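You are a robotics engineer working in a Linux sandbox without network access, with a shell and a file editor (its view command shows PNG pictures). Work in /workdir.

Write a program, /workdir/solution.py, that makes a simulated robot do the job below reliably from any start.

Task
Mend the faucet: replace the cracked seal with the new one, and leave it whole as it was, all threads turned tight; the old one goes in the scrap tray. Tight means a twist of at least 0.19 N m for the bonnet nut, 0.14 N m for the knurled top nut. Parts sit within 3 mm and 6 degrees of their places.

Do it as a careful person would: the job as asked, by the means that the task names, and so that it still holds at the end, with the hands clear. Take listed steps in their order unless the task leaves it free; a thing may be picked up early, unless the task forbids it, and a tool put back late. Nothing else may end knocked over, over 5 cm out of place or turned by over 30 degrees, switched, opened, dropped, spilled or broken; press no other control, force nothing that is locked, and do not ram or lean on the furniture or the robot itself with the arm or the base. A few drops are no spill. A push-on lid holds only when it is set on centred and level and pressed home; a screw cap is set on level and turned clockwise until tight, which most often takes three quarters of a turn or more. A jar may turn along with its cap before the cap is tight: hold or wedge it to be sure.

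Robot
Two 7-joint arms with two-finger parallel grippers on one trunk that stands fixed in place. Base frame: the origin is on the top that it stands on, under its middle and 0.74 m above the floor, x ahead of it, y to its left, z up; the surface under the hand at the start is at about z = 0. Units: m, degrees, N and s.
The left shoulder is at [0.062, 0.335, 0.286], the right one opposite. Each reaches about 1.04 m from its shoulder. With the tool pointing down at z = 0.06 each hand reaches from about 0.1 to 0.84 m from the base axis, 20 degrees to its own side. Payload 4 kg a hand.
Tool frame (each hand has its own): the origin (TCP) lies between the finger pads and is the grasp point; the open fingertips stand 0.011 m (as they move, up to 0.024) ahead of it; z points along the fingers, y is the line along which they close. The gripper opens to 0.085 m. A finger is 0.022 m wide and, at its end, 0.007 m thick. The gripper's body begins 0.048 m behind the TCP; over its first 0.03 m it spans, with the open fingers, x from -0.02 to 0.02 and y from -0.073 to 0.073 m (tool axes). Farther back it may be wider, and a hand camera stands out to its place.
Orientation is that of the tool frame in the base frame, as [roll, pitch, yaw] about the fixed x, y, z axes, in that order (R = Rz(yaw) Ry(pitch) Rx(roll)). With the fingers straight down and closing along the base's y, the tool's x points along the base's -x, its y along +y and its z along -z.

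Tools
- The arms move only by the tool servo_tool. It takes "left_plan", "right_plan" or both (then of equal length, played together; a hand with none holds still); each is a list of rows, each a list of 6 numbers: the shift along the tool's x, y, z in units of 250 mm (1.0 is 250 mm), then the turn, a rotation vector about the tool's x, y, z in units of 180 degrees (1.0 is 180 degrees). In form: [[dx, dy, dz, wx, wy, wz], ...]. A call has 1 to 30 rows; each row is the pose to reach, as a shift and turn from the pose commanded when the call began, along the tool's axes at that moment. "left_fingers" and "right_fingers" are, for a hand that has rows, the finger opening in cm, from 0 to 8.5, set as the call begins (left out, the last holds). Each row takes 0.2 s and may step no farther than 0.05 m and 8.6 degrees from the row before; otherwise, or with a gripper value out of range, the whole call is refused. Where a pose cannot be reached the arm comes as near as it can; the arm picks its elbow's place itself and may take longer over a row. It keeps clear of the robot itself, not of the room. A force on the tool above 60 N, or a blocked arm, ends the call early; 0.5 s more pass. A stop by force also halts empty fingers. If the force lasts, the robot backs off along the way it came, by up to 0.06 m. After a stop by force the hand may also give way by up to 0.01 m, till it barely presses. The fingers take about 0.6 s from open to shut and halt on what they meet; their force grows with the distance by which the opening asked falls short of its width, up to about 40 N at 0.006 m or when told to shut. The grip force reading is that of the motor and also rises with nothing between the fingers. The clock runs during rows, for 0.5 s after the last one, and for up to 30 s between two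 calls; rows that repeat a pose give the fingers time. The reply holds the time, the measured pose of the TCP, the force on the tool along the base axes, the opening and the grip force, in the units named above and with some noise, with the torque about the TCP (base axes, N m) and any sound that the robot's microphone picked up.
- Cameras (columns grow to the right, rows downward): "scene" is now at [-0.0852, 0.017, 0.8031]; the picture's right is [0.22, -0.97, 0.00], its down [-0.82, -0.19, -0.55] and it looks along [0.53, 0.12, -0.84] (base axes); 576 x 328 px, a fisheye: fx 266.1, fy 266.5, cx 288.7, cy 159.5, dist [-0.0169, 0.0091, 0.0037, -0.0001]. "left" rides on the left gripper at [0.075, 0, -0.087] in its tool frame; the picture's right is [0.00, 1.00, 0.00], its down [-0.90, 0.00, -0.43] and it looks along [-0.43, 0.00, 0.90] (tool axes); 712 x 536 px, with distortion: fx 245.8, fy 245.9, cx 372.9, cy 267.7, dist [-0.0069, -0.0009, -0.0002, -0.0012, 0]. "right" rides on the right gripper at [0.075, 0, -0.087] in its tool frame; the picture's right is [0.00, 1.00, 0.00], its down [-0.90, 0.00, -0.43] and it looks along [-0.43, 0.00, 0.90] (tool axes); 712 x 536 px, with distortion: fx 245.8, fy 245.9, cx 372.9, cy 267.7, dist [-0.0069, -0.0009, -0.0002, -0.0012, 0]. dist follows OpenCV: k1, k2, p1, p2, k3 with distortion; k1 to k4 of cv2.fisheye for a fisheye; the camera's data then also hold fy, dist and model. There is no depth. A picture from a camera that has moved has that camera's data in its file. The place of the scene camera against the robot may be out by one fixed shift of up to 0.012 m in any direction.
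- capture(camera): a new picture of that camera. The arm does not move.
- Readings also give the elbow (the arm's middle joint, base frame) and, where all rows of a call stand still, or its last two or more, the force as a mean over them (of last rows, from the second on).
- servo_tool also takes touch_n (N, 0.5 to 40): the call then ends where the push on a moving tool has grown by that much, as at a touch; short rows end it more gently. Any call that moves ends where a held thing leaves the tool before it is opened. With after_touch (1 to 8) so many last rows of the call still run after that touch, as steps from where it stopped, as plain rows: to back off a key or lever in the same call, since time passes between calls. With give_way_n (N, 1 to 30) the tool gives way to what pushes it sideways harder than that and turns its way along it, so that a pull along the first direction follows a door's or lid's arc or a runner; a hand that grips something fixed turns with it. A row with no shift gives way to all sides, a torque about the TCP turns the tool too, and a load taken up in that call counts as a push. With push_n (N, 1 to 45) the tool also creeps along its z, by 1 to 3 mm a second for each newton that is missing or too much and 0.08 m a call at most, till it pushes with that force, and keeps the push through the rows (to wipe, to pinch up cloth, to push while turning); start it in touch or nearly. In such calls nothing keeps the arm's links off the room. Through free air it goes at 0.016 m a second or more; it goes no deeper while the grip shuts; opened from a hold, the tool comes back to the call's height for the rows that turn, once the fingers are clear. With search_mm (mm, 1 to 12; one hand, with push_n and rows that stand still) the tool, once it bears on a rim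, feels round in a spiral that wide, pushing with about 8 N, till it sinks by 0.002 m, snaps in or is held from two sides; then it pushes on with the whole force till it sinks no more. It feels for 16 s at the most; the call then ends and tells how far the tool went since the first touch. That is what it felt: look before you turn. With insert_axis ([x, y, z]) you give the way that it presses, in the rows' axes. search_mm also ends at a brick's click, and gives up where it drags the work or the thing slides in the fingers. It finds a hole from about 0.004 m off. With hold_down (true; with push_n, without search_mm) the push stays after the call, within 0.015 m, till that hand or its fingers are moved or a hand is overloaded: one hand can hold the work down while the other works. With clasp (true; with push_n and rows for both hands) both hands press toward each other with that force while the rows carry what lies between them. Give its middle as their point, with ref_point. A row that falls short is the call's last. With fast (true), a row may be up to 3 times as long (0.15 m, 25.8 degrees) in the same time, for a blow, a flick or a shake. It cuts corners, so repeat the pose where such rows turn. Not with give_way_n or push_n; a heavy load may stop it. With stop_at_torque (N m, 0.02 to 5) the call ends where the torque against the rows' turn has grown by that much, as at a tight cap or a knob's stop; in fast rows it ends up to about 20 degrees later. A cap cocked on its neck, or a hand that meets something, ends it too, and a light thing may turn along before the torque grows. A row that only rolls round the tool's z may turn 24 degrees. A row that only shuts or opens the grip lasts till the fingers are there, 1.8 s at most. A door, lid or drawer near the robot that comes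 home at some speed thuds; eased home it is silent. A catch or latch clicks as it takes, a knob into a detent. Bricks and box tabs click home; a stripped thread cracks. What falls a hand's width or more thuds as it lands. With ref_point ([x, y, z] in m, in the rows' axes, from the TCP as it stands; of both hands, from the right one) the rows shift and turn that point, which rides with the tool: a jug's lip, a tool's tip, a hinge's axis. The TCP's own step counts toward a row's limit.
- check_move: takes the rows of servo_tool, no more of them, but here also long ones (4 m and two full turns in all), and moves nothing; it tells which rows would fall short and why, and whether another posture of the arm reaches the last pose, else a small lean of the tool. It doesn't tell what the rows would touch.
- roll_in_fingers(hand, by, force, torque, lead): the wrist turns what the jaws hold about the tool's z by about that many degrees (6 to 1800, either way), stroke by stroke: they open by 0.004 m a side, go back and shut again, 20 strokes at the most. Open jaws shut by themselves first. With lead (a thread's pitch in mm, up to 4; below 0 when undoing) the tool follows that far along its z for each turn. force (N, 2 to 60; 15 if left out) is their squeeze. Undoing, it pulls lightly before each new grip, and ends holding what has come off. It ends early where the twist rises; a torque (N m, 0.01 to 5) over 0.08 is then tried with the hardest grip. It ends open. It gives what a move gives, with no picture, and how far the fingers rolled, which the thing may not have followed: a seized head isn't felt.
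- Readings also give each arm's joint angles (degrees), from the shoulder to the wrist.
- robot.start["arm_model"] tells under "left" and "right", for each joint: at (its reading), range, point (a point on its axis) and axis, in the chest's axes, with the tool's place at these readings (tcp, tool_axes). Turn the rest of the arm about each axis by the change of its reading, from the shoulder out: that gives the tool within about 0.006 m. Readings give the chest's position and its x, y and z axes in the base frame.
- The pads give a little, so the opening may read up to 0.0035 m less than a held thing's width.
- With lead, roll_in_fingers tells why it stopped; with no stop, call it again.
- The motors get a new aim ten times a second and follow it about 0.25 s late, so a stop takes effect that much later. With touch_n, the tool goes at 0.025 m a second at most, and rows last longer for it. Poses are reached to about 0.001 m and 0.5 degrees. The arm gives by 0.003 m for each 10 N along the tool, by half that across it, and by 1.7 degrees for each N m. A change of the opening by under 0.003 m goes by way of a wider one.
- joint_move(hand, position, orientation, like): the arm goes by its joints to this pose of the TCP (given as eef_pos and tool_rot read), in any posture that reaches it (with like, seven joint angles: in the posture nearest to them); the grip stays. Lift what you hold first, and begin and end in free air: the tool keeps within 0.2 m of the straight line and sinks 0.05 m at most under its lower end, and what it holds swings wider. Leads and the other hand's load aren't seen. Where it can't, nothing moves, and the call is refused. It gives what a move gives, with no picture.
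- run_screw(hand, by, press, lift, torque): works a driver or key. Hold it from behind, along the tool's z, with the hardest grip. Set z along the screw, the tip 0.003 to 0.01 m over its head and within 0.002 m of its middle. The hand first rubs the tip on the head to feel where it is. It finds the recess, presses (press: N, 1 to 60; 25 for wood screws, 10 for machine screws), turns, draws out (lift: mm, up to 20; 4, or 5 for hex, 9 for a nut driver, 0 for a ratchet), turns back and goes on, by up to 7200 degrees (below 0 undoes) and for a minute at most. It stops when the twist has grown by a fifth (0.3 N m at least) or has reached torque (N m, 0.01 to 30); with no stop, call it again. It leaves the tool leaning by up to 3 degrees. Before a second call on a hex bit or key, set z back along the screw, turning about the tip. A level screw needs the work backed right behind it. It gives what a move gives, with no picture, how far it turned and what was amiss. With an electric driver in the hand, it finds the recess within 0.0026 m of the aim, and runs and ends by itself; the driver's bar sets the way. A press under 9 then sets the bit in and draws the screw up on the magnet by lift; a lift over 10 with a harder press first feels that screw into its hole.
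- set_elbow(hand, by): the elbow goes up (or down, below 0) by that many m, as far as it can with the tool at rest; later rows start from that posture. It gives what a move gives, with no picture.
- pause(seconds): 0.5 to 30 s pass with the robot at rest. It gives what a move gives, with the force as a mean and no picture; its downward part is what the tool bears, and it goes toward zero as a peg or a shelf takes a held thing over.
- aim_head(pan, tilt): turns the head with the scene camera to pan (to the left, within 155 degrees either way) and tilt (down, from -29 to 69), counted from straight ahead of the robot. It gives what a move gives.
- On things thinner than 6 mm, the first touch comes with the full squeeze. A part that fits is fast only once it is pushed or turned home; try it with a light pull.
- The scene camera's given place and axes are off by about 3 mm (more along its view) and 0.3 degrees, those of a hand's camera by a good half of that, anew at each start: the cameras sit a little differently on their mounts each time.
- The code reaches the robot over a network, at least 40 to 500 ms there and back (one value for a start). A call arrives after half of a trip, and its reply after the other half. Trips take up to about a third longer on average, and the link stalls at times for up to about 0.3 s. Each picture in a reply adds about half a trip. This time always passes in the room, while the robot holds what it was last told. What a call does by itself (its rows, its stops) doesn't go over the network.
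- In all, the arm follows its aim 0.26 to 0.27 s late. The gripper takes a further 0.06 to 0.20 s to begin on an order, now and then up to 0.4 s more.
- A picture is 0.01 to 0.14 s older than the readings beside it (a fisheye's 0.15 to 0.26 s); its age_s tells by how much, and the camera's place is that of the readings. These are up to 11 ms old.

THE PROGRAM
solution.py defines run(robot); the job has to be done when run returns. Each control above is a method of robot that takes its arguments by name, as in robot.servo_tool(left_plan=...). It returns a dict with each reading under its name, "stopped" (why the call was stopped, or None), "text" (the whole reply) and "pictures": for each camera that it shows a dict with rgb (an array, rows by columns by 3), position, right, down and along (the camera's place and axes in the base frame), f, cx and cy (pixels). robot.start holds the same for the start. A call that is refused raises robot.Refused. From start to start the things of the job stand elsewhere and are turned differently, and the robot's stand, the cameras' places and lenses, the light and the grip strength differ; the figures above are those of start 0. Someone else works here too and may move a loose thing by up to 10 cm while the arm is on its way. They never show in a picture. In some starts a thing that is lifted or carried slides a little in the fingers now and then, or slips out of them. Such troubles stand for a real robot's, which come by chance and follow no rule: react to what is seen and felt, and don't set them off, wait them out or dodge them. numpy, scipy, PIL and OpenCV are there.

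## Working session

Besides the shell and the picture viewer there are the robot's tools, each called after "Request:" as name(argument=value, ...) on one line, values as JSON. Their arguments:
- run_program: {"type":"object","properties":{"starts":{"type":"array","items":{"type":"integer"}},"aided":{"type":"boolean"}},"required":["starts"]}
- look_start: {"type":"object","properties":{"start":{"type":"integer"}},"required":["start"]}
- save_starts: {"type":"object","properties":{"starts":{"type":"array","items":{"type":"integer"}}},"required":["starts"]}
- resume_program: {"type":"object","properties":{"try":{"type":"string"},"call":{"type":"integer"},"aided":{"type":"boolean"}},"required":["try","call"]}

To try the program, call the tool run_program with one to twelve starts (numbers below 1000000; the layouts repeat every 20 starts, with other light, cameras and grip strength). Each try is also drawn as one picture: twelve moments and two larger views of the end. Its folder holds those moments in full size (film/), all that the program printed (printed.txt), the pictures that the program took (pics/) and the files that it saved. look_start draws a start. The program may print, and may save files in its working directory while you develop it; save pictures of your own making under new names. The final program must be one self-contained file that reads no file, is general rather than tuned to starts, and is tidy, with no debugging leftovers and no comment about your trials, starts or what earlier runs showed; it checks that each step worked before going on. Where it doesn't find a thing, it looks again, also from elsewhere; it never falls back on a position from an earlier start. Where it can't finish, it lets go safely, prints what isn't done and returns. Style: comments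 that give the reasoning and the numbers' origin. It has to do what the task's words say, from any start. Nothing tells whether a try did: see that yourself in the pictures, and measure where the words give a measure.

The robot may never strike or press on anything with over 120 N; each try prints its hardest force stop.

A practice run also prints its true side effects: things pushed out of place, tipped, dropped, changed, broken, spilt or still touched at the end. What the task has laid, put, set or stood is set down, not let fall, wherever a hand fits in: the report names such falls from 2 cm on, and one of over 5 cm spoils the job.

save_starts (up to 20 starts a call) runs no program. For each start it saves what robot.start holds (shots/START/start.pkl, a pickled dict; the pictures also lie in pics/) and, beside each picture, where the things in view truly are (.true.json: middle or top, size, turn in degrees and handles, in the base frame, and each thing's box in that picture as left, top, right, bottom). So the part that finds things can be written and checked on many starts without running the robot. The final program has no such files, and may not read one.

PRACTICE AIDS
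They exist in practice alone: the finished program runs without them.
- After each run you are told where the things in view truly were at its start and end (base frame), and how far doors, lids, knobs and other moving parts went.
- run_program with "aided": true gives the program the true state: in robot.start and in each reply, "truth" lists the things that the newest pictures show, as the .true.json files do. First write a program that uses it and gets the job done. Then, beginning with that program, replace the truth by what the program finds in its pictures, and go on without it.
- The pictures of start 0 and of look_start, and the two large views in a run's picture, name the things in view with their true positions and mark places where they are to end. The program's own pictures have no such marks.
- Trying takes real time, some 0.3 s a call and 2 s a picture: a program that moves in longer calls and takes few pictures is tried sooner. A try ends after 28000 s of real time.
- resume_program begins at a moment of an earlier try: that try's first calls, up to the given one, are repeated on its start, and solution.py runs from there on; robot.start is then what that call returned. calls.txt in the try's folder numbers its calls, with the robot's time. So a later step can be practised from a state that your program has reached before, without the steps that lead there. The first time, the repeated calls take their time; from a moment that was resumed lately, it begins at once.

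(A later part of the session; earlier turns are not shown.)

```bash
cd /workdir; cat src/c_bench.py src/d_eyes.py
```

```text
# ---------------------------------------------------------------- the faucet and its parts
# The measures come from the hand camera's pictures and from touch.

LEAN = 38.0          # of the hand at a low part: lets the palm pass the stem, and keeps the camera off the table
MOST_LEAN = 77.0     # any more, and the wrist comes too close to the table
THREAD_TURNS = 6     # both nuts
POST = [(0.03, 0.009), (0.019, 0.075), (0.012, 0.083), (0.005, 0.128)]  # (radius, top): flange, body, cartridge, stem
BOARD = Shape("wood", block(220, 90, 6))
BOARD_MIDDLE, BOARD_TOP = -0.04, 0.006   # counted from the post along the spout
TABS = (-0.161, 0.081)                   # that hold the board down
PEG, PEG_TOP = -0.11, 0.039
TRAY = Shape("yellow", block(118, 98, 26))
TRAY_INSIDE, TRAY_TOP, TRAY_FLOOR = np.array([0.055, 0.045]), 0.026, 0.004
TUBE = [(24, 22), (36, 23), (47, 26), (59, 31), (84, 45), (112, 60), (124, 63), (137, 60), (146, 50), (150, 36), (150, 24)]
TUBE_GRIP = np.array([0.052, 0.0, 0.0235])      # from the spout's foot to the tube, near its centre of mass
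TUBE_SLOPE = 24.0
SPOUT_PARKED = (-85, -75, -95, -60, 85, 95, 60) # its turn on the peg, best first: clear of post, tray and the leaning hand
SAG_ON_POST, SAG_ON_PEG = 2.0, 17.5             # its weight tips it as far as the play allows
FOOT_ON_PEG = np.array([-0.0033, 0.0, 0.0128])  # from the peg's place, as it hangs there


@dataclass(eq=False)
class Grasp:
    """Where the hand stands in a part's own frame, and how far it opens to get there."""
    pose: tuple
    opening: float
    width: float


@dataclass(eq=False)
class Hold(Grasp):
    """A grasp as it has turned out; its opening is enough to let go."""
    part: "Part"
    kind: Grasp


@dataclass(eq=False)
class Part:
    """A part of the faucet. Its frame has the origin at its foot, the middle of its underside, and z along its hole."""
    name: str
    shape: Shape
    width: float              # between the pads
    height: float
    seat: float               # height of the foot when it sits on the faucet
    entry: float              # height of the foot where its hole has to find a close fit
    bite: float = 0.002       # how far above the foot the pads end
    tilt: float = 0.0         # of the hand, which has to lean where the post would meet its palm
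    turn: float = None        # where its x points on the faucet, counted from the spout; None if it is round
    rests: tuple = ((0, 0),)  # the ways in which it can lie, as turns about its x and y
    touch: float = 6.0        # N with which it is pushed on; more would shift it in the fingers
    pitch: float = 0.0        # of its thread
    least_twist: float = 0.0  # N m that the task asks for
    on_post: bool = True
    pose: tuple = None        # while it is loose and its place is known
    lost_at: np.ndarray = None
    fell: bool = False        # since it was last in the fingers
    missed: tuple = ()        # places where the fingers did not find it

    def lose(self, near, fell=False):
        self.on_post, self.pose, self.lost_at = False, None, at_height(near, 0)
        self.fell |= fell

    def rest_turns(self):
        return np.array([rot_y(y) @ rot_x(x) for x, y in self.rests])

    def standing(self, spot, turn):
        """Its pose when it is turned this way and its lowest point is level with `spot`."""
        return spot - UP * (self.shape.points @ turn[2]).min(), turn

    def rim_grasp(self, yaw, tilt):
        """The pads' lowest corner lies on the part's axis, just above its foot."""
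        R = pointing(yaw, tilt)
        lowest = [0.011 * np.sign(tilt), 0, tip_ahead(self.width)]
        return Grasp((self.bite * UP - R @ lowest, R), self.width + 0.016, self.width)

    def tube_grasp(self, yaw, tilt, roll=0):
        """The pads end 16 mm past the tube's middle. A rolled hand opens less, for its lower finger's sake."""
        R = expm(roll * rot_y(-TUBE_SLOPE)[:, 0]) @ pointing(yaw, tilt)
        return Grasp((TUBE_GRIP - R[:, 2] * (tip_ahead(self.width) - 0.016), R), self.width + (0.01 if roll else 0.02), self.width)

    @cached_property
    def work_grasps(self):
        """Those with which it can be taken off the post and put on, best first."""
        if self.name == "spout":
            # Best, the hand leans over the tube. Close to the shoulder the arm cannot fold that far.
            return [self.tube_grasp(0, -25), self.tube_grasp(180, -10), self.tube_grasp(180, 0)]
        return [self.rim_grasp(yaw, self.tilt) for yaw in ((0,) if self.turn is None else (180, 0))]

    @cached_property
    def other_grasps(self):
        """Those that serve to move or turn it when it lies badly."""
        if self.name == "spout":
            rolls = [0] + [side * roll for roll in (25, 45, 55, 62, 75, 90, 115) for side in (1, -1)]
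            stances = ((0, 0), (0, -25), (0, 20), (0, -40), (180, -10), (180, -35))
            return [self.tube_grasp(yaw, tilt, roll) for roll in rolls for yaw, tilt in stances]
        yaws = (0,) if self.turn is None else (180, 0)
        upright = [self.rim_grasp(yaw, tilt) for tilt in (0, -25, LEAN, -45, -55) for yaw in yaws]
        if len(self.rests) == 1:
            return upright
        # Upside down, the hand leans as far as it can, since it can only right the part by leaning the other way.
        ways = [(180, self.width, tilt) for tilt in (45, LEAN, -60, -45, -25, 0)]
        if self.name == "lever":
            ways += [(side, self.height, tilt) for tilt in (0, -25, 25) for side in (90, -90)]
        middle, over = self.height / 2 * UP, []
        for (angle, width, tilt), yaw in itertools.product(ways, yaws):
            grasp, turn = self.rim_grasp(yaw, tilt), rot_x(angle)
            over.append(Grasp(compose((middle - turn @ middle, turn), grasp.pose), grasp.opening, width))
        # A hand that leans away from the lever's handle would stand it on the handle's end.
        return upright + [grasp for grasp in over if self.turn is None or grasp.pose[1][0, 2] < 0.01]


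def make_parts():
    """In the order in which they come off."""
    any_way = ((0, 0), (0, 90), (0, 180))
    nut = Shape("dark", lathe([(3.5, 3), (3.5, 0), (11.8, 0), (11.8, 17), (0, 17)]))
    lever = Shape("light", lathe([(0, 0), (14.5, 0), (14.5, 15), (12.5, 17), (0, 17)]),
                  lathe([(7.3, 17), (6.3, 17), (6.3, 14)], 4), block(61, 11, 7) + [0.0445, 0, 0.008])
    dome = Shape("light", lathe([(18, 3), (18, 0), (23.5, 0), (23.5, 10), (18.5, 17), (8, 17), (8, 14)]))
    bonnet = Shape("yellow", lathe([(19, 3), (19, 0), (25, 0), (25, 20), (16.5, 20), (16.5, 28), (8, 28), (8, 25)]))
    spout = Shape("light", sleeve(24, 18.7, 34), pipe(TUBE, 9.2))
    parts = [
        Part("top nut", nut, 0.024, 0.017, 0.120, 0.128, 0.0023, rests=any_way, touch=4, pitch=0.001, least_twist=0.14),
        Part("lever", lever, 0.023, 0.017, 0.103, 0.115, turn=90, rests=((0, 0), (90, 0), (-90, 0), (180, 0))),
        Part("dome", dome, 0.048, 0.017, 0.086, 0.093, rests=any_way),
        Part("bonnet nut", bonnet, 0.05, 0.028, 0.0645, 0.076, 0.004, rests=any_way, touch=4, pitch=0.0015, least_twist=0.19),
        Part("glide ring", Shape("light", sleeve(23.5, 18.5, 11)), 0.047, 0.011, 0.053, 0.075, 0.003, LEAN),
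        Part("spout", spout, 0.0187, 0.034, 0.019, 0.075, turn=0, rests=((90, 5), (-90, 5)), touch=3.5),
        Part("cracked seal", Shape("dark", sleeve(24, 18.5, 10)), 0.048, 0.010, 0.009, 0.075, tilt=LEAN),
        Part("new seal", Shape("red", sleeve(24, 18.5, 10)), 0.048, 0.010, 0.009, 0.075, tilt=LEAN, on_post=False),
    ]
    return {part.name: part for part in parts}


# ---------------------------------------------------------------- the table
# Obstacles are upright cylinders: rows of (x, y, radius, height).

ROBOT = np.array([(0, 0, 0.07, 1), (0.06, 0.33, 0.07, 1), (0.06, -0.33, 0.07, 1)])  # its trunk and the arms' feet


def posts(a, b, radius, height):
    n = int(np.linalg.norm(b - a) / max(radius, 0.008)) + 2
    return np.array([(*p[:2], radius, height) for p in np.linspace(a, b, n)])


def pillars(points):
    return np.insert(points[::3], 2, 0.003, axis=1)


def clearance(points, obstacles, most=0.03):
    """The least gap between these points and the obstacles, beside or above them, up to `most`."""
    low, high = points.min(0) - most, points.max(0) + most
    o = obstacles[((obstacles[:, :2] + obstacles[:, 2:3] > low[:2]) & (obstacles[:, :2] - obstacles[:, 2:3] < high[:2])).all(1)]
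    points = points[points[:, 2] < o[:, 3].max(initial=0) + most].astype(np.float32)
    o = o.astype(np.float32)
    beside = np.hypot(points[:, None, 0] - o[:, 0], points[:, None, 1] - o[:, 1]) - o[:, 2]
    return float(np.maximum(beside, points[:, None, 2] - o[:, 3]).min(initial=most))


class Bench:
    """What is known of the table and the things on it."""

    def __init__(self):
        self.parts = make_parts()
        self.axis = self.heading = None   # the faucet's post, and where the spout points
        self.tray = None                  # its pose
        self.outline = None               # of the table top
        self.others = ROBOT               # obstacles that are no part of the job
        self.shunned = []                 # spots that turned out not to be free

    def place(self, ahead, aside=0.0, z=0.0):
        """A point counted from the post: ahead along the spout, aside along the lever."""
        return self.axis + rot_z(self.heading) @ [ahead, aside, z]

    def seat(self, part):
        sag = SAG_ON_POST if part.name == "spout" else 0
        return self.place(0, 0, part.seat), rot_z(self.heading + (part.turn or 0)) @ rot_y(sag)

    def on_peg(self, heading):
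        return self.place(PEG) + rot_z(heading) @ FOOT_ON_PEG, rot_z(heading) @ rot_y(SAG_ON_PEG)

    def in_tray(self, points, margin=0.0):
        return (abs(placed(points, inverse(self.tray))[..., :2]) < TRAY_INSIDE + margin).all(-1)

    def on_board(self, points, margin=0.0):
        local = (points - self.place(BOARD_MIDDLE)) @ rot_z(self.heading)
        return (abs(local[..., :2]) < BOARD.points[:, :2].max(0) + margin).all(-1)

    def floor(self, points, margin=0.0):
        return np.where(self.on_board(points, margin), BOARD_TOP, TRAY_FLOOR * self.in_tray(points))

    def from_edge(self, points):
        """How far these points lie within the table's outline."""
        sides = unit(np.roll(self.outline, -1, 0) - self.outline)
        offsets = points[..., None, :2] - self.outline
        return (sides[:, 0] * offsets[..., 1] - sides[:, 1] * offsets[..., 0]).min(-1)

    def is_open(self, points, margin=0.0):
        """Whether these points are on the table and off all that is no part of the job."""
        good = self.from_edge(points) > margin
        for x, y, radius, _ in self.others:
            good &= np.hypot(points[..., 0] - x, points[..., 1] - y) > radius + margin
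        return good

    def bodies(self, without=None):
        """The parts whose place is known, each with the points of its surface."""
        return [(part, placed(part.shape.points, self.seat(part) if part.on_post else part.pose))
                for part in self.parts.values() if part is not without and (part.on_post or part.pose)]

    def outlines(self, without=None, with_post=True):
        """Known things that hide a part in a picture, or could be taken for it."""
        found = [points for part, points in self.bodies(without) if with_post or not part.on_post]
        found += [placed(block(26, 26, 6).reshape(-1, 3), (self.place(x), rot_z(self.heading))) for x in TABS]
        if without and without.shape.look == TRAY.look:
            found.append(placed(TRAY.points, self.tray))
        if with_post:
            found += [self.axis + lathe([(1000 * r, 0), (1000 * r, 1000 * top)]).reshape(-1, 3) for r, top in POST]
        return found

    def obstacles(self, without=None, foot=None):
        """All that the hand has to keep off, less the part it is after and what that part, with its foot there, sits on."""
        at_post, at_peg = (foot is not None and apart(foot, self.place(x)) < 0.015 for x in (0, PEG))
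        found = [self.others, [(*self.place(x)[:2], 0.014, 0.006) for x in TABS]]
        found.append([(*self.axis[:2], *level) for level in POST[-1 if at_post else 0:]])
        if not at_peg:
            found.append([(*self.place(PEG)[:2], 0.014, PEG_TOP)])
        for part, points in self.bodies(without):
            found.append(pillars(points[apart(points, self.axis) > 0.03] if part.on_post and at_post else points))
        rim = placed(np.array([(1, 1, 0), (1, -1, 0), (-1, -1, 0), (-1, 1, 0)]) * [*TRAY_INSIDE + 0.002, 0], self.tray)
        found += [posts(a, b, 0.004, TRAY_TOP) for a, b in zip(rim, np.roll(rim, 1, 0))]
        return np.vstack(found)

    def taken(self, part):
        """Where this part must not be stood: on other things, or where the spout and the leaning hand need room."""
        spout, seal = self.parts["spout"], self.parts["new seal"]
        found = [self.obstacles(part), [(*self.tray[0][:2], 0.08, 1)], posts(self.axis, self.place(0, -0.14), 0.04, 1)]
        found += [posts(self.place(TABS[0], aside), self.place(TABS[1], aside), 0.016, 1) for aside in (-0.03, 0.03)]
        if part is not spout:
            found += [pillars(placed(spout.shape.points, pose)) for pose in (self.seat(spout), self.on_peg(self.heading + SPOUT_PARKED[0]))]
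        found += [[(*spot[:2], 0.03, 1)] for spot in self.shunned]
        if seal.pose and part is not seal:
            found.append([(*seal.pose[0][:2], 0.045, 1)])
        return np.vstack(found) * [1, 1, 1, 0] + [0, 0, 0, 1]

    def has_room(self, points, taken):
        return clearance(points[::4], taken) > 0.02 and self.from_edge(points).min() > 0.04

    def is_put_by(self, part):
        """Whether a loose part is out of the way: on a free spot, or on the peg."""
        if part.name == "spout" and apart(part.pose[0], self.place(PEG)) < 0.01:
            return True
        return self.has_room(placed(part.shape.points, part.pose), self.taken(part))

    def free_spots(self, part, shoulder):
        """Places on the table with room round them, nearest to the faucet first."""
        spots = grid(self.axis, 0.36, 0.015).reshape(-1, 3)
        taken = self.taken(part)
        gap = np.min([apart(spots, thing) - thing[2] for thing in taken], 0)
        from_others = np.min([apart(spots, thing) - thing[2] for thing in self.others], 0)
        inside = self.from_edge(spots)
        good = (gap > part.width / 2 + 0.028) & (inside > 0.07)
        cost = apart(spots, self.axis) + np.maximum(0, 0.13 - inside) + 2 * np.maximum(0, 0.16 - from_others)
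        cost += 3 * np.maximum(0, abs(apart(spots, shoulder) - 0.47) - 0.12)  # where the hand can lean any way
        return spots[good][np.argsort(cost[good])]


# ---------------------------------------------------------------- finding things

SEEN = 0.5    # a shape in its true place scores 0.55 to 1.3
# How widely a fit first searches, along and about the base's axes.
LYING = np.array([0.004, 0.004, 0, 0, 0, 10])
CAUGHT = np.array([0.001, 0.001, 0.002, 0, 0, 3])
ANY_WAY = np.array([0.003, 0.003, 0.003, 8, 8, 8])


class Eyes:
    """Takes pictures, and enters what they show in the bench."""

    def __init__(self, robot, arm, bench):
        self.robot, self.arm, self.bench = robot, arm, bench
        self.mount_error = np.zeros(3)  # of the hand's camera, in its own axes
        self.random = np.random.default_rng(0)

    def look(self):
        """The hand camera's picture, without the hand."""
        arm = self.arm
        shot = self.robot.capture(camera=arm.side)["pictures"][arm.side]
        hand = [placed(points, (arm.pos, arm.rot)) for points in hand_outlines(arm.width)]
        picture = Picture(shot, grid(at_height(arm.pos, 0), 0.25, 0.005), hand)
        picture.position += self.mount_error @ picture.axes
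        return picture

    def guesses(self, pictures, shape, cells, turns=np.eye(3)[None], count=5000):
        """Poses on the table that put some point of the shape where one of the cells has its look."""
        cells = cells.reshape(-1, 3)
        picture, cell = np.nonzero([p.at(p.looks[shape.look] * p.usable, cells) > 0.5 for p in pictures])
        if not len(cell):
            picture, cell = np.nonzero([np.ones(len(cells))])
        chosen = self.random.integers(len(cell), size=count)
        eyes, cells = np.array([p.position for p in pictures])[picture[chosen]], cells[cell[chosen]]
        turns = expm(np.outer(self.random.uniform(0, 360, count), UP)) @ self.random.choice(turns, count)
        points = np.einsum("nij,nj->ni", turns, self.random.choice(shape.points, count))
        heights = points[:, 2] - (turns[:, 2] @ shape.points.T).min(1)
        return cells + (eyes - cells) * (heights / eyes[:, 2])[:, None] - points, turns

    def on_table(self, centre, reach):
        cells = grid(centre, reach, 0.004)
        return cells[self.bench.is_open(cells)]

    # ------------------------------------------------------------ the room

    def overview(self, pan):
        """The head's picture, from which the table's outline is taken: the largest stretch of its colour."""
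        self.arm.note(self.robot.aim_head(pan=pan, tilt=64))
        ahead = rot_z(pan)[:, 0]
        scene = Picture(self.robot.capture(camera="scene")["pictures"]["scene"], grid(0.35 * ahead, 0.3, 0.01))
        cells = grid(0.5 * ahead, 0.75, 0.006)
        labels, count = ndimage.label(ndimage.binary_opening(scene.shows_bare(cells), iterations=3))
        if not count:
            raise Mishap("the head's picture shows no table")
        table = cells[labels == np.bincount(labels[labels > 0]).argmax()]
        self.bench.outline = cv2.convexHull(table[:, :2].astype(np.float32))[:, 0]
        return scene

    def find_board(self, pictures, near, reach):
        score, pose = BOARD.fit(pictures, self.guesses(pictures, BOARD, self.on_table(near, reach)), LYING)
        if score < SEEN:
            raise Mishap("the faucet's board is not in the picture")
        return pose

    def place_faucet(self, pictures, board):
        """The board is the same both ways round; the spout tells at which end the post stands."""
        bench, spout = self.bench, self.bench.parts["spout"]

        def try_heading(heading):
            bench.heading, bench.axis = heading, at_height(board[0], 0) - BOARD_MIDDLE * rot_z(heading)[:, 0]
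            return spout.shape.fit(pictures, bench.seat(spout), np.array([0.002, 0.002, 0.002, 0, 0, 2]), (4, 2.5, 1.5))[0]
        try_heading(max((bearing(board[1][:, 0]) + turn for turn in (0, 180)), key=try_heading))

    def calibrate(self, pictures, board):
        """The board's true pose, from views all round. The camera's mounting error turns with the hand,
        so it cancels in their mean, and is what remains in each."""
        fits = [BOARD.fit([p], board, np.array([0.003, 0.003, 0.002, 0, 0, 1]))[1] for p in pictures]
        middle = at_height(np.mean([foot for foot, _ in fits], 0), 0)
        self.mount_error = np.mean([p.axes @ (middle - foot) for p, (foot, _) in zip(pictures, fits)], 0)
        for picture in pictures:
            picture.position += self.mount_error @ picture.axes
        return middle, rot_z(bearing(sum(turn[:, 0] for _, turn in fits)))

    def find_tray(self, pictures, near, reach):
        """Says whether it is seen. The bonnet nut and the post are yellow too, so they are left out."""
        pictures = [p.without(self.bench.outlines(self.bench.parts["cracked seal"])) for p in pictures]
        starts = [self.guesses(pictures, TRAY, self.on_table(near, reach))] + [self.bench.tray] * bool(self.bench.tray)
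        score, pose = max((TRAY.fit(pictures, poses, LYING) for poses in starts), key=lambda fit: fit[0])
        if score > SEEN:
            self.bench.tray = pose
        return score > SEEN

    def map_others(self, pictures):
        """Where no picture shows the bare table, and nothing of the job explains that, something else stands.
        Its height is not measured: it is taken to rise as steeply as a folded card stands, to 0.27 m."""
        bench = self.bench
        cells = grid(at_height(bench.outline.mean(0), 0), 0.75, 0.012)
        covered = ~np.any([p.shows_bare(cells) for p in pictures], 0) & (bench.from_edge(cells) > 0.012)
        covered &= ~bench.on_board(cells, 0.03) & ~bench.in_tray(cells, 0.03)
        covered = ndimage.binary_opening(covered, np.ones((4, 4)))  # wider than a seal's rim or the spout's tube
        heights = np.minimum(0.27, 0.02 + 2 * 0.012 * ndimage.distance_transform_edt(covered))
        bench.others = np.vstack([ROBOT, np.c_[cells[covered][:, :2], np.full(covered.sum(), 0.012), heights[covered]]])

    # ------------------------------------------------------------ loose parts

    def best_fit(self, part, pictures, poses, spread):
        """The best of these ways to rest, unless a leaning pose near them, which has more
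        freedom to fit by chance, scores clearly higher."""
        score, pose = part.shape.fit(pictures, poses, spread)
        feet, turns = (np.repeat(each, 1 + 2000 // len(each), 0) for each in poses)
        leaning = expm(self.random.normal(0, 15, (len(feet), 3))) @ turns
        feet = feet + (turns - leaning) @ part.shape.middle + self.random.normal(0, 0.003, feet.shape)
        leaning_score, leaning = part.shape.fit(pictures, (np.vstack([feet, [pose[0]]]), np.vstack([leaning, [pose[1]]])), ANY_WAY)
        if leaning_score > score + 0.06 and leaning[1][2] @ pose[1][2] < np.cos(np.radians(6)):
            return leaning_score - 0.06, leaning
        return score, pose

    def find(self, part, pictures, near, reach):
        """(score, pose) of a part that may lie anywhere near, or may have fallen onto the post or the peg."""
        bench = self.bench
        off_post = [p.without(bench.outlines(part)) for p in pictures]
        feet, turns = self.guesses(off_post, part.shape, self.on_table(near, reach), part.rest_turns())
        feet[:, 2] += bench.floor(feet + turns @ part.shape.middle)
        fits = [self.best_fit(part, off_post, (feet, turns), LYING)]
        headings = [0] if part.turn is None else range(0, 360, 5)
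        caught = [[(bench.place(0, 0, z), rot_z(heading)) for z in np.arange(part.seat, POST[-1][1], 0.003) for heading in headings]]
        if part.name == "spout":
            caught.append([bench.on_peg(heading) for heading in headings])
        for poses in caught:
            lowest = poses[0][0]
            if part.lost_at is not None and max(apart(part.lost_at, lowest), apart(near, lowest)) < 0.14:
                on_post = [p.without(bench.outlines(part, with_post=False)) for p in pictures]
                score, (foot, turn) = self.best_fit(part, on_post, tuple(map(np.array, zip(*poses))), CAUGHT)
                fits.append((score, (at_height(foot, max(foot[2], lowest[2])), turn)))

        def discounted(score, pose):
            """A likeness counts for less where the fingers have found nothing, above all among the post's many rims."""
            misses = sum(apart(pose[0], miss) < 0.01 for miss in part.missed)
            return score - misses * (0.4 if apart(pose[0], bench.axis) < 0.01 else 0.1), pose
        return max(itertools.starmap(discounted, fits), key=lambda fit: fit[0])

    def confirm(self, part):
        """Looks whether the part still lies where it was, and gives the shift that leads to its true place."""
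        picture = self.look().without(self.bench.outlines(part))
        spread = np.array([0.003, 0.003, 0, 0, 0, 0 if part.turn is None else 2])
        score, pose = part.shape.fit([picture], part.pose, spread, (4, 2.5, 1.5, 1.5, 1, 1, 1))
        off = apart(pose[0], part.pose[0])
        if score < 0.7 * SEEN or off > 0.008:  # a single view, in which the fingers hide much, scores lower
            raise Mishap("it is not where it was")
        if off < 0.0025:
            # Picture and memory agree, and each is good to a millimetre, so their mean is better than either.
            pose = (pose[0] + part.pose[0]) / 2, part.pose[1] @ expm(logm(part.pose[1].T @ pose[1]) / 2)
        return compose(pose, inverse(part.pose))

    def slide(self, part, pose):
        """How far below this pose a held part hangs."""
        drops = np.arange(-0.006, 0.02, 0.0005)
        feet, turns = pose[0] - np.outer(drops, UP), np.array([pose[1]] * len(drops))
        return drops[part.shape.scores([self.look()], feet, turns, 2.5).argmax()]

    def is_bare(self, points, hidden):
        """Whether the table is free under these points."""
        picture, ground = self.look().without([hidden]), points * [1, 1, 0]
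        ground = np.vstack([ground, (ground + ground.mean(0)) / 2])
        return np.mean(picture.shows(ground) & ~picture.shows_bare(ground)) < 0.15
```

```bash
cd /workdir; cat src/e_hand.py
```

```text
# ---------------------------------------------------------------- picking up and setting down

APPROACH = 0.032   # the last stretch to a grasp goes by touch; it is as long as the tallest part is high


def hole_search(step, count):
    """Offsets (along the pads, across them) to try for a hole; the pads leave more doubt along them."""
    points = [step * np.array([i + j % 2 / 2, 0.86 * j, 0]) for i in range(-5, 6) for j in range(-2, 3)]
    return sorted(points, key=lambda p: np.hypot(p[0], 2.5 * p[1]))[:count]


def turns_near(angle):
    return [angle + turn for turn in sorted(range(-165, 181, 15), key=abs)]


def alike(part, pose, yaw):
    """The poses that come to the same: a round part can be counted as turned any way, best toward `yaw`."""
    if part.turn is not None:
        return [pose]
    return [(pose[0], pose[1] @ rot_z(angle)) for angle in turns_near(yaw - bearing(pose[1][:, 0]))]


@dataclass
class Plan:
    """A part's pose, and the hand's pose for a grasp on it."""
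    pose: tuple
    grasp: Grasp
    hand: tuple


class Handler:
    """Finds, picks up, carries and sets down the parts."""

    def __init__(self, robot):
        self.arm, self.bench = Arm(robot, "left"), Bench()
        self.eyes = Eyes(robot, self.arm, self.bench)

    # ------------------------------------------------------------ planning

    def stance(self, part, pose, grasp, obstacles):
        """(gap to the obstacles, plan), with the hand drawn back as far as the floor needs; None if that fails.
        An open hand may give up 40 % of the part's height; a held part may be let go 14 mm above its place."""
        p, R = compose(pose, grasp.pose)
        if slant(-R[:, 2]) > MOST_LEAN or not self.arm.spans(p, R):
            return None
        out, leeway = (UP, 0.014) if grasp is self.arm.hold else (way_out(R), min(0.01, 0.4 * part.height))
        points = placed(hand_points(grasp.opening, grasp.width), (p, R))
        back = max(0, (self.bench.floor(points, 0.002) + 0.0015 - points[:, 2]).max()) / out[2]
        if back > leeway:
            return None
        gap = clearance(np.vstack([points + out * back, points + out * APPROACH]), obstacles, 0.012)
        return gap - back / 2, Plan(pose, grasp, (p + out * back, R))

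    def choose(self, part, poses, grasps, least_gap=0.002):
        """A plan with the first of the grasps that has room and reach at one of the poses, or None.
        Room counts first, then level pads, then the poses' order."""
        obstacles = self.bench.obstacles(part, poses[0][0])
        for grasp in grasps:
            options = filter(None, (self.stance(part, pose, grasp, obstacles) for pose in poses))
            options = sorted(options, key=lambda option: (-round(option[0], 3), round(abs(option[1].hand[1][2, 1]), 1)))
            for gap, plan in options[:4]:
                if gap >= least_gap and self.arm.reaches(*plan.hand):
                    return plan
        return None

    def serving(self, part, poses, grasps):
        """Those of the grasps with which the part can be brought to one of the poses."""
        return [grasp for grasp in grasps if self.choose(part, poses, [grasp], -0.002)]

    # ------------------------------------------------------------ moving about

    def held_pose(self):
        return compose((self.arm.pos, self.arm.rot), inverse(self.arm.hold.pose))

    def held_height(self):
        return self.held_pose()[0][2]

    def bring(self, foot, turn, step=0.045, **options):
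        """Moves the held part straight to this pose."""
        return self.arm.move(*compose((foot, turn), self.arm.hold.pose), step, **options)

    def hop(self, p, R, **options):
        """Goes up and across to the pose over this one, as high as the hand and its load need on the way."""
        arm, points = self.arm, hand_points(0.085, 0)
        if arm.hold:
            points = np.vstack([points, placed(arm.hold.part.shape.points, inverse(arm.hold.pose))])
        goal = at_height(p, max(p[2], CARRY))
        swept = np.vstack([placed(points[::3], pose) for pose in arm.route(goal, R)])
        obstacles = self.bench.obstacles()[len(ROBOT):]  # the arm keeps off the robot by itself
        extra = next((z for z in np.arange(0, 0.16, 0.02) if clearance(swept + z * UP, obstacles) > 0.012), 0.16)
        if extra:
            arm.rise(max(arm.aim[0][2], CARRY) + extra)
        arm.travel(goal + extra * UP, R, **options)

    # ------------------------------------------------------------ looking for a part

    def views(self, p):
        """Three pictures from above this point: a third of a turn apart or, where the hand has to lean out, side by side."""
        arm, pictures = self.arm, []
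        near, inward = arm.drawn_in(p), arm.yaw_for(p, 0)
        stations = [(near, pointing(arm.yaw_for(near, winding))) for winding in (-125, 0, 125)[::1 if arm.winding() < 0 else -1]]
        if apart(p, arm.shoulder) > apart(near, arm.shoulder) + 0.07:
            R = pointing(inward, -40)
            stations = [(arm.drawn_in(p + rot_z(inward) @ shift, R[:, 2]), R) for shift in ([0, 0.1, 0], [0.12, 0, 0], [0, -0.1, 0])]
        for station in stations:
            with suppress(Mishap):  # a picture from where the arm got to serves as well
                self.hop(*station, fingers=0.085, rest=2)
            pictures.append(self.eyes.look())
        return pictures

    def search(self, part):
        """Looks where the part was lost, then from higher up all round. What shows far off is looked at again close by."""
        round_about = [(part.lost_at + 0.25 * rot_z(angle)[:, 0], 0.3) for angle in range(0, 360, 90)]
        for centre, height in [(part.lost_at, CARRY), (part.lost_at, 0.3)] + round_about:
            if self.bench.from_edge(centre) < -0.1:
                continue
            score, pose = self.eyes.find(part, self.views(at_height(centre, height)), centre, 1.3 * height)
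            middle = at_height(placed(part.shape.middle, pose), 0)
            if score > 0.8 * SEEN and (height > CARRY or apart(middle, centre) > 0.07):
                score, pose = self.eyes.find(part, self.views(at_height(middle, CARRY)), middle, 0.1)
            if score > SEEN:
                part.pose = pose
                return
        if not part.missed:
            raise Trouble(f"the {part.name} is nowhere to be seen")
        part.missed = ()
        raise Mishap("it is nowhere but where the fingers have missed it")

    # ------------------------------------------------------------ taking

    def grip(self, part, grasps, yaw):
        """Shuts the fingers on a part, with the first of the grasps that has room."""
        arm, just_found = self.arm, not (part.on_post or part.pose)
        if just_found:
            self.search(part)
        poses = alike(part, self.bench.seat(part) if part.on_post else part.pose, yaw)
        # In a tight place the fingers may still get down, as they go by touch.
        plan = self.choose(part, poses, grasps) or self.choose(part, poses, grasps, -0.005)
        if not plan:
            raise Mishap("the hand has no room at it")
        (p, R), approach = plan.hand, APPROACH * way_out(plan.hand[1])
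        self.hop(p + approach, R, fingers=plan.grasp.opening)
        if not (part.on_post or just_found):
            arm.move(p + approach + 0.04 * UP, rest=2)
            p, R = compose(self.eyes.confirm(part), (p, R))
        arm.move(p + approach, R, rest=2)
        blocked = arm.move(p, touch_n=5) and np.linalg.norm(arm.pos - p) > 0.003
        if not blocked:
            arm.grip(0)
        if blocked or abs(arm.width - plan.grasp.width) > 0.0035:
            part.missed += (plan.pose[0],)
            raise Mishap("the fingers do not get round it")
        # The pads have centred the part between them; along them it stays where it was.
        in_part = compose(compose(inverse(plan.pose), plan.hand), (R.T @ (arm.pos - p) * [1, 0, 1], np.eye(3)))
        arm.hold = Hold(in_part, min(plan.grasp.opening, arm.width + 0.009), arm.width, part, plan.grasp)
        part.pose, part.missed, part.fell = None, (), False

    def lift(self):
        """Lifts the held part by touch, till no post or peg guides it any more. A part that only sags is levelled."""
        arm, part = self.arm, self.arm.hold.part
        foot, turn = compose(arm.aim, inverse(arm.hold.pose))
        at_post = apart(foot, self.bench.axis) < 0.02
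        height = max(part.entry, foot[2]) + 0.006 if at_post else foot[2] + 0.035
        stopped = self.bring(at_height(foot, height), rot_z(bearing(turn[:, 0])) if slant(turn[:, 2]) < 4 else turn, touch_n=15)
        caught = stopped or self.held_height() < height - 0.004
        part.on_post = caught and at_post
        if caught:
            raise Mishap("it is caught")

    # ------------------------------------------------------------ giving up

    def let_go(self):
        """Opens and draws back; gives the pose in which the part was left."""
        arm, pose = self.arm, self.held_pose()
        opening, arm.hold = arm.hold.opening, None
        arm.grip(opening)
        arm.move(arm.aim[0] - APPROACH * arm.rot[:, 2])
        return pose

    def set_down(self, plan):
        """Lowers the held part until it stands on what is under it, and lets go. One that tips over is looked for later."""
        arm, part, p = self.arm, self.arm.hold.part, plan.hand[0]
        arm.move(p + 0.022 * UP)
        arm.move(p + 0.003 * UP, touch_n=5)
        arm.move(p - 0.004 * UP, step=0.0015, touch_n=3)
        foot, _ = self.let_go()
        part.lose(foot)
        if slant(plan.pose[1][:, 2]) < 1:
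            part.pose = at_height(foot, plan.pose[0][2]), plan.pose[1]

    def feel_into(self, centre, turn, inside, touch, offsets):
        """Lowers the held part's foot to `inside`. Where it stands on a rim, it is lifted a little and tried close by."""
        for offset in offsets:
            aim = centre + rot_z(yaw_of(self.arm.rot)) @ offset
            if offset.any():
                self.bring(at_height(aim, self.held_height() + 0.003), turn)
            self.bring(at_height(aim, inside), turn, 0.00025 * touch, touch_n=touch)
            if self.held_height() < inside + 0.0035:
                return
        raise Mishap("its hole does not find the way")

    def peg_poses(self, spout):
        """The level spout on its peg, at the headings at which it would hang clear of all else and within reach."""
        bench = self.bench
        obstacles = np.vstack([bench.obstacles(spout, bench.place(PEG)), posts(bench.axis, bench.place(0, -0.14), 0.03, 1)])
        headings = [bench.heading + turn for turn in SPOUT_PARKED]
        return [(bench.place(PEG, 0, BOARD_TOP + 0.002), rot_z(heading)) for heading in headings
                if clearance(placed(spout.shape.points, bench.on_peg(heading)), obstacles) > 0.008
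                and self.has_stance(spout, bench.on_peg(heading), spout.work_grasps)]

    def hang_on_peg(self, plan):
        arm, spout, (foot, turn) = self.arm, self.arm.hold.part, compose(plan.hand, inverse(self.arm.hold.pose))
        self.hop(*plan.hand)
        self.bring(at_height(foot, PEG_TOP + 0.02), turn, rest=2)
        self.bring(at_height(foot, PEG_TOP + 0.002), turn, touch_n=3)
        self.feel_into(foot, turn, PEG_TOP - 0.01, 3, hole_search(0.005, 9))  # it has 4.7 mm of play
        self.bring(at_height(self.held_pose()[0], foot[2] + 0.001), turn, touch_n=3)
        self.bring(at_height(self.held_pose()[0], foot[2] - 0.003), turn, 0.001, touch_n=3)
        self.let_go()
        spout.pose = self.bench.on_peg(bearing(turn[:, 0]))

    def park(self, turn, next_grasps):
        """Sets the held part down, turned this way or about the vertical from it,
        on a free spot where the hand can come back to it with one of `next_grasps`."""
        arm, bench, hold, part = self.arm, self.bench, self.arm.hold, self.arm.hold.part
        yaws = turns_near(yaw_of(arm.aim[1]) - yaw_of(turn @ hold.pose[1]))
        taken = bench.taken(part)
        for spot in bench.free_spots(part, arm.shoulder)[:200:4]:
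            poses = [part.standing(spot, rot_z(yaw) @ turn) for yaw in yaws]
            poses = [pose for pose in poses if bench.has_room(placed(part.shape.points, pose), taken)]
            if next_grasps and hold.kind not in next_grasps:
                poses = [pose for pose in poses if self.has_stance(part, pose, next_grasps)]
            plan = poses and self.choose(part, poses, [hold], 0.005)
            if not plan:
                continue
            self.hop(*plan.hand)
            if self.eyes.is_bare(placed(part.shape.points, plan.pose), placed(part.shape.points, self.held_pose())):
                return self.set_down(plan)
            bench.shunned.append(spot)
            return self.park(turn, next_grasps)
        raise Trouble(f"there is no free spot for the {part.name}")

    def has_stance(self, part, pose, grasps):
        obstacles = self.bench.obstacles(part, pose[0])
        return any((self.stance(part, pose, grasp, obstacles) or [0])[0] > 0.005 for grasp in grasps)

    def stow(self, next_grasps):
        """Puts the held part away as upright as the hand can: the spout on its peg, the others on the table.
        A part that had to be gripped from below tips the rest of the way by itself, or is gripped once more."""
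        hold, part = self.arm.hold, self.arm.hold.part
        back = -hold.pose[1][:, 2]
        if part.name == "spout":
            poses = self.peg_poses(part)
            plan = poses and self.choose(part, poses, [hold], -0.002)
            if plan:
                return self.hang_on_peg(plan)
            turning = [grasp for grasp in part.other_grasps if slant(-grasp.pose[1][:, 2]) < 63]
            return self.park(max(part.rest_turns(), key=lambda turn: turn[2] @ back), turning)
        hand = placed(hand_points(hold.opening, hold.width), hold.pose)
        hinge = unit(np.cross(back + 0.001 * hold.pose[1][:, 0], UP))  # if any would do, the one that raises the camera
        for tip in range(0, 181, 3):
            turn = expm(tip * hinge)
            if slant(turn @ back) < MOST_LEAN and (hand @ turn[2]).min() > (part.shape.points @ turn[2]).min() - 0.004:
                return self.park(turn, [] if tip else next_grasps)
```

```bash
cd /workdir; cat src/f_job.py; cat dev/build.sh dev/st.sh dev/lg.sh dev/chaos.py
```

```text
# ---------------------------------------------------------------- the job

STROKE = 150        # a stroke rolls the wrist this far to either side of its middle
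FIRST_STROKE = 232  # a full call of rows that also shift
ATTEMPTS = 12


class Job(Handler):
    def __init__(self, robot):
        super().__init__(robot)
        self.idle_arm = Arm(robot, "right")
        self.attempt = 0

    # ------------------------------------------------------------ getting to know the place

    def clear_view(self):
        """Both hands go up and to their sides, with the elbows high, out of the head camera's way."""
        for arm in (self.idle_arm, self.arm):
            side = np.sign(arm.shoulder[1])
            arm.rise(max(arm.aim[0][2], 0.40))
            arm.travel(np.array([0.33, 0.33 * side, 0.42]), pointing(90 - 45 * side), fingers=0.085)
            arm.relax()

    def survey(self):
        """The head finds the faucet's board to a centimetre, the hand's camera to a millimetre, and touch does the rest."""
        arm, bench, eyes = self.arm, self.bench, self.eyes
        self.clear_view()
        pan = (0, 30, -30, 70, -70)[self.attempt % 5]
        scene = eyes.overview(pan)
        rough = eyes.find_board([scene], 0.5 * rot_z(pan)[:, 0], 0.6)[0]
        lookout = arm.drawn_in(at_height(rough, 0.3))
        arm.travel(lookout, pointing(arm.yaw_for(lookout, -90)), rest=2)
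        pictures = [eyes.look()]
        board = eyes.find_board(pictures, rough, 0.15)
        eyes.place_faucet(pictures, board)
        over = arm.drawn_in(bench.place(0, 0, CARRY))
        for winding in (-135, -45, 45, 135):
            arm.travel(over, pointing(arm.yaw_for(over, winding)), rest=2)
            pictures.append(eyes.look())
        board = eyes.calibrate(pictures[1:], board)
        eyes.place_faucet(pictures[1:], board)
        scene.position += board[0] - rough
        if not eyes.find_tray(pictures, bench.axis, 0.6):
            raise Mishap("the scrap tray is not in the pictures")
        eyes.map_others(pictures + [scene])
        self.feel_axis()
        seal = bench.parts["new seal"]
        score, seal.pose = eyes.find(seal, pictures[1:], bench.axis, 0.5)
        if score < SEEN:
            seal.lose(bench.axis)
            self.search(seal)

    def feel_axis(self):
        """Two grips on the top nut, a quarter turn apart: each pulls the hand onto the post's axis."""
        arm, bench, nut = self.arm, self.bench, self.bench.parts["top nut"]
        for winding in (STROKE - 90, STROKE):
            self.grip(nut, nut.work_grasps, arm.yaw_for(bench.axis, winding))
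            across = at_height(arm.rot[:, 1], 0)
            bench.axis = bench.axis + across * (across @ (arm.pos + 0.016 * arm.rot[:, 2] - bench.axis))
            self.let_go()

    # ------------------------------------------------------------ threads

    def over_thread(self, foot_z):
        """The hand's pose, at its present yaw, for a nut whose foot is at this height."""
        return compose((self.bench.place(0, 0, foot_z), rot_z(yaw_of(self.arm.aim[1]))), self.arm.hold.kind.pose)

    def stroke(self, foot_z, winding, step=23.5, **guards):
        """Shuts on the nut and rolls to this winding. The arm's give turns a height beside the nut's own into a pull or a push."""
        arm = self.arm
        start = self.over_thread(foot_z)
        return arm.play([arm.aim] * 2 + [start] + rolled(start, winding - arm.winding(), step), 0, bound=True, **guards)

    def roll_back(self, foot_z, winding):
        """Opens a little, and rolls the hand round the nut for the next stroke."""
        arm = self.arm
        poses = [arm.aim] + straight(arm.aim, *self.over_thread(foot_z))
        arm.play(poses + rolled(poses[-1], winding - arm.winding()), arm.hold.width + 0.012, rest=0)

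    def thread_holds(self):
        """A 7 mm lift. While the thread holds, the hand stays behind, and the arm's give turns the lift into some 12 N."""
        arm, before = self.arm, self.arm.pos[2]
        arm.rise(before + 0.007, rest=3, bound=True)
        holds = arm.force[2] < -5 or arm.pos[2] < before + 0.003
        if holds:
            arm.rise(before, bound=True)
        return holds

    def unscrew(self, nut):
        turned = 0
        while turned < 2 * THREAD_TURNS * 360:
            turned += self.arm.winding() + STROKE
            foot_z = nut.seat + nut.pitch * min(turned / 360, THREAD_TURNS)
            self.stroke(foot_z, -STROKE)
            if turned > THREAD_TURNS * 360 and not self.thread_holds():
                return
            self.roll_back(foot_z, STROKE)
        raise Mishap("it does not come loose")

    def screw_in(self, nut):
        """The nut stands on the start of its thread, perhaps off the hand's axis, so the first stroke goes round the post's."""
        arm, axis = self.arm, self.bench.axis
        pressed, R = arm.pos - 0.0015 * UP, arm.aim[1]
        first = [(axis + rot_z(-a) @ (pressed - axis), rot_z(-a) @ R) for a in range(0, FIRST_STROKE + 1, 8)]
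        if arm.play(first, rest=0, bound=True, stop_at_torque=0.2) or not self.thread_holds():
            raise Mishap("it does not take its thread")
        nut.on_post, to_go = True, THREAD_TURNS * 360 - FIRST_STROKE
        while to_go > -THREAD_TURNS * 360:
            foot_z = nut.seat + nut.pitch * max(0, to_go) / 360
            self.roll_back(foot_z, -STROKE)
            # A stop takes effect 0.25 s late, so the last stroke goes slowly. Fast ones shake the reading by up to 0.15 N m.
            step, limit = (23.5, 0.25) if to_go > 2 * STROKE + 45 else (6, 0.11)
            if self.stroke(foot_z - nut.pitch, STROKE, step, stop_at_torque=limit) and self.tighten(nut):
                return
            to_go -= arm.winding() + STROKE
        raise Mishap("it does not get tight")

    def tighten(self, nut):
        """Turns on in steps of 4 degrees and reads the twist at rest after each; says whether the nut is tight.
        A reading is good to 0.04 N m, so the aim is twice what the task asks. Weak fingers slip a little below that."""
        arm, twists = self.arm, []
        for _ in range(25):
            if arm.winding() > WRIST_ROLL:
                self.roll_back(nut.seat, 0)
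                arm.grip(0)
            arm.play(rolled(arm.aim, 4), rest=3, bound=True)
            twists.append(arm.torque[2])
            if twists[-1] > 2 * nut.least_twist + 0.08 or len(twists) > 1 and np.mean(twists[-2:]) > 2 * nut.least_twist:
                return True
            if len(twists) > 5 and np.mean(twists[-4:]) < 0.06:
                return False
        return np.mean(twists[-8:]) > 1.2 * nut.least_twist

    # ------------------------------------------------------------ onto the post

    def post_poses(self, part):
        """The level part on its seat. A leaning hand comes best from the side away from the lever,
        and a nut's strokes begin with the wrist wound back."""
        bench = self.bench
        yaw = self.arm.yaw_for(bench.axis, -STROKE) if part.pitch else bench.heading + 90
        turn = rot_z(yaw if part.turn is None else bench.heading + part.turn)
        return alike(part, (bench.place(0, 0, part.seat), turn), yaw)[:1 if part.pitch else 7]

    def slide_on(self, part, turn, depth):
        """Lowers the held part onto the post until its foot is at `depth`."""
        bench, touch = self.bench, part.touch
        self.bring(bench.place(0, 0, 0.145), turn, rest=2)
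        # The picture tells that to 2 mm; should it mislead, the later attempts go by touch alone.
        if self.attempt < 3 and self.eyes.slide(part, self.held_pose()) > max(0.004, part.height / 4):
            raise Mishap("it has slid in the fingers")
        self.bring(bench.place(0, 0, part.entry + 0.005), turn, touch_n=touch)
        self.feel_into(bench.axis, turn, max(depth - 0.002, part.entry - 0.006), touch, hole_search(0.0014, 19))
        stalls = 0
        while self.held_height() > depth + 0.0012 and stalls < 3:
            # The post has pulled the hand into line; following it keeps the part from binding.
            foot = self.held_pose()[0]
            if foot[2] > depth + 0.006:
                self.bring(at_height(foot, depth + 0.004), turn, touch_n=touch * (1.5 + stalls / 2))
            else:
                self.bring(at_height(foot, depth - 0.003), turn, 0.0015, touch_n=touch * (1 + stalls / 2))
            stalls = stalls + 1 if self.held_height() > foot[2] - 0.0005 else 0
        if self.held_height() > depth + 0.004:
            raise Mishap("it does not slide down to its seat")

    # ------------------------------------------------------------ the steps

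    def fetch(self, part, wanted, yaw):
        """Takes a part up with one of the wanted grasps; where it lies badly for them, another grasp moves it first."""
        arm, bench = self.arm, self.bench
        if not wanted:
            raise Mishap("the hand has no way to bring it to its place")
        for _ in range(5):
            if part.on_post:
                grasps = sorted(part.work_grasps, key=lambda grasp: grasp not in wanted)
                self.grip(part, grasps, arm.yaw_for(bench.axis, STROKE) if part.pitch else bench.heading + 90)
                if part.pitch:
                    self.unscrew(part)
            else:
                self.grip(part, wanted + part.other_grasps, yaw)
            self.lift()
            if arm.hold.kind in wanted:
                return
            self.stow(wanted)
        raise Mishap("it does not come to lie so that it can be gripped")

    def remove(self, part):
        """Takes a part off the faucet and puts it by."""
        bench = self.bench
        if not (part.on_post or part.pose):
            self.search(part)
        if part.pose and bench.is_put_by(part):
            return
        wanted = part.work_grasps
        if part.name == "spout":
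            wanted = self.serving(part, self.peg_poses(part), wanted)
        self.fetch(part, wanted, bench.heading + 90)
        self.stow(wanted)

    def tray_poses(self):
        """In its middle, or toward a side where that is out of reach."""
        shifts = [(0, 0, TRAY_FLOOR), (0.018, 0, TRAY_FLOOR), (-0.018, 0, TRAY_FLOOR), (0, 0.01, TRAY_FLOOR), (0, -0.01, TRAY_FLOOR)]
        return [(spot, rot_z(yaw)) for spot in placed(np.array(shifts), self.bench.tray) for yaw in turns_near(self.bench.heading + 90)]

    def scrap(self, seal):
        arm, bench = self.arm, self.bench
        if not (seal.on_post or seal.pose):
            self.search(seal)
        # It is to be set down, so even if it has fallen into the tray it is taken up again, as long as there is hope of that.
        if seal.pose and bench.in_tray(placed(seal.shape.points, seal.pose), 0.003).all() and (self.attempt > 8 or not seal.fell):
            return
        wanted = self.serving(seal, self.tray_poses(), seal.work_grasps + seal.other_grasps)
        self.fetch(seal, wanted, bearing(bench.tray[0] - arm.shoulder) + 180)
        for _ in range(3):
            plan, tray = self.choose(seal, self.tray_poses(), [arm.hold], -0.002), bench.tray[0]
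            if not plan:
                break
            self.hop(*plan.hand, rest=2)
            if self.eyes.find_tray([self.eyes.look()], tray, 0.2) and apart(tray, bench.tray[0]) < 0.006:
                self.set_down(plan)
                arm.move(arm.aim[0] + 0.04 * UP, rest=2)
                self.eyes.confirm(seal)
                return
        raise Mishap("the tray is not where it was")

    def install(self, part):
        poses = self.post_poses(part)
        self.fetch(part, self.serving(part, poses, part.work_grasps), bearing(poses[0][1][:, 0]))
        plan = self.choose(part, poses, [self.arm.hold], -0.004)
        if not plan:
            raise Mishap("the hand has no room at the post")
        self.hop(*plan.hand)
        self.slide_on(part, plan.pose[1], part.seat + (THREAD_TURNS * part.pitch + 0.0005 if part.pitch else 0))
        if part.pitch:
            self.screw_in(part)
        part.on_post = True
        if part.turn is not None:
            # Spout and lever are left a little ahead, since the nut over them drags them back by 2 to 6 degrees.
            self.bring(self.held_pose()[0], rot_z(3.5) @ plan.pose[1], bound=True)
        self.let_go()

    def withdraw(self):
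        p = self.arm.drawn_in(self.bench.place(0, -0.1, 0.28))
        self.hop(p, pointing(self.arm.yaw_for(p, 0)), fingers=0.085)

    # ------------------------------------------------------------ when a step goes wrong

    def regroup(self, part):
        """Frees the hand: a loose part in it is put by, and the place of any other is no longer trusted."""
        arm = self.arm
        if arm.hold and not arm.hold.part.on_post:
            self.lift()
            self.stow(arm.hold.part.work_grasps)
        else:
            arm.hold = None
            arm.grip(min(0.085, max(arm.width + 0.008, part.width + 0.016 if part else 0.04)))
            arm.move(arm.aim[0] + APPROACH * way_out(arm.rot), touch_n=15)
            if part and part.pose:
                part.lose(part.pose[0])
        arm.rise(max(arm.aim[0][2], CARRY))
        arm.relax()

    def persist(self, name, step, *part):
        for self.attempt in range(ATTEMPTS):
            try:
                if self.attempt:
                    self.regroup(*part or [None])
                return step(*part)
            except (Mishap, self.arm.robot.Refused) as mishap:
                print(f"{name}: {mishap}")
        raise Trouble(f"it went wrong {ATTEMPTS} times")

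    def steps(self):
        nut, lever, dome, bonnet, ring, spout, old_seal, new_seal = self.bench.parts.values()
        outer = [nut, lever, dome, bonnet, ring, spout]
        return ([("find the faucet, the tray and the new seal", self.survey)]
                + [(f"take off the {part.name}", self.remove, part) for part in outer]
                + [("put the cracked seal in the tray", self.scrap, old_seal)]
                + [(f"put on the {part.name}", self.install, part) for part in [new_seal] + outer[::-1]]
                + [("take the hand away", self.withdraw)])

    def give_up(self):
        """Leaves the hand empty and clear. What cannot be put by is lowered where it is until it bears on something."""
        arm = self.arm
        with suppress(Mishap, Trouble):
            self.regroup(None)
        with suppress(Mishap):
            if arm.hold:
                arm.rise(0.02, touch_n=4)
                self.let_go()
            arm.rise(max(arm.aim[0][2], CARRY), touch_n=15)


def run(robot):
    job = Job(robot)
    steps = job.steps()
    for k, step in enumerate(steps):
        try:
            job.persist(*step)
        except Trouble as trouble:
            job.give_up()
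            print(f"Stopped, as {trouble}. Not done: {'; '.join(name for name, *_ in steps[k:])}.")
            return
    print("The faucet has its new seal and is whole again; the cracked seal lies in the tray.")
#!/bin/bash
# build.sh [final | extra.py]
cd /workdir
if [ "$1" = final ]; then cat src/[a-f]_*.py > solution.py; else cat src/[a-f]_*.py dev/tail.py $1 > solution.py; fi
python3 -m py_compile solution.py && wc -l solution.py
#!/bin/bash
# st.sh run from to : the story of a run
awk -v a=${2:-0} -v b=${3:-9999} '{c=substr($1,2)+0} c>=a && c<=b' /workdir/runs/$1/log.txt | grep -E "PRINT|CHAOS|< find |< grip|set_down|hang_on|EXC|force|blocked|is_bare  = False${4:+|$4}" | sed -E 's/ t=[0-9.]*//; s/left hand//g; s/, /,/g; s/  */ /g; s/ F=[^ ]*//; s/ J7=.*//; s/ SC [0-9. ]*/ /; s/(PRINT) [^:]*:/\1/; s/; the commanded.*//; s/(\.[0-9][0-9])[0-9]+ \(/\1 (/; s/([0-9]+)\.[0-9]([],])/\1\2/g; s/(find .*)\| p=.*/\1/; s/(set_down .*)\| p=.*/\1/; s/(grip .*)\| p=[^ ]*/\1/; s/ -?[0-9.]+ = None//' | cut -c1-170
#!/bin/bash
# lg.sh run from to [cols] [pattern]
awk -v a=$2 -v b=$3 '{c=substr($1,2)+0} c>=a && c<=b' /workdir/runs/$1/log.txt | grep -E "${5:-.}" | sed 's/ t=[0-9.]*//; s/left hand//g; s/, /,/g; s/  */ /g; s/play<//; s/ F=[^ ]*//; s/ el=.*//' | cut -c1-${4:-200}

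# ---- chaos: deliberate drops while carrying
CH={'n':None,'count':{},'rng':None,'p':0.55,'max':2}
_lift=Job.lift
def lift(s):
    _lift(s)
    if CH['rng'] is None: CH['rng']=np.random.default_rng(int(s.arm.robot.start['pictures']['scene']['rgb'].sum())+SEED)
    name=s.arm.hold.part.name; CH['n']=None
    if CH['count'].get(name,0)<CH['max'] and CH['rng'].random()<CH['p'] and (not ONLY or name in ONLY): CH['n']=int(CH['rng'].integers(1,24))
Job.lift=lift
_play=Arm.play
def play(s,poses,fingers=None,rest=1,bound=False,**guards):
    if s.hold and CH['n'] is not None and not bound and not guards and not s.hold.part.on_post:
        if CH['n']<=min(len(poses),29):
            k=CH['n']; CH['n']=None; part=s.hold.part; CH['count'][part.name]=CH['count'].get(part.name,0)+1
            if k>2: _play(s,poses[:k-2],rest=0)
            hold,s.hold=s.hold,None
            _play(s,poses[max(0,k-2):k+1],hold.width+CH['rng'].choice([0.004,0.02]),rest=2)
            s.hold=hold; log(f'CHAOS drop {part.name}')
            _play(s,[s.aim],0,rest=3)
            log('CHAOS still held'); return _play(s,straight(s.aim,*poses[min(k,len(poses)-1)])+poses[k+1:],fingers,rest)
        CH['n']-=len(poses)
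    return _play(s,poses,fingers,rest,bound,**guards)
Arm.play=play
_let=Job.let_go
def let_go(s): CH['n']=None; return _let(s)
Job.let_go=let_go
def print(*a):
    log('PRINT '+' '.join(map(str,a)))
    if a[0].startswith(('Stopped','The faucet')): _print(f"[c{CALLS[0]}]",a[0][:110],CH['count'])
SEED=0; ONLY=()
```

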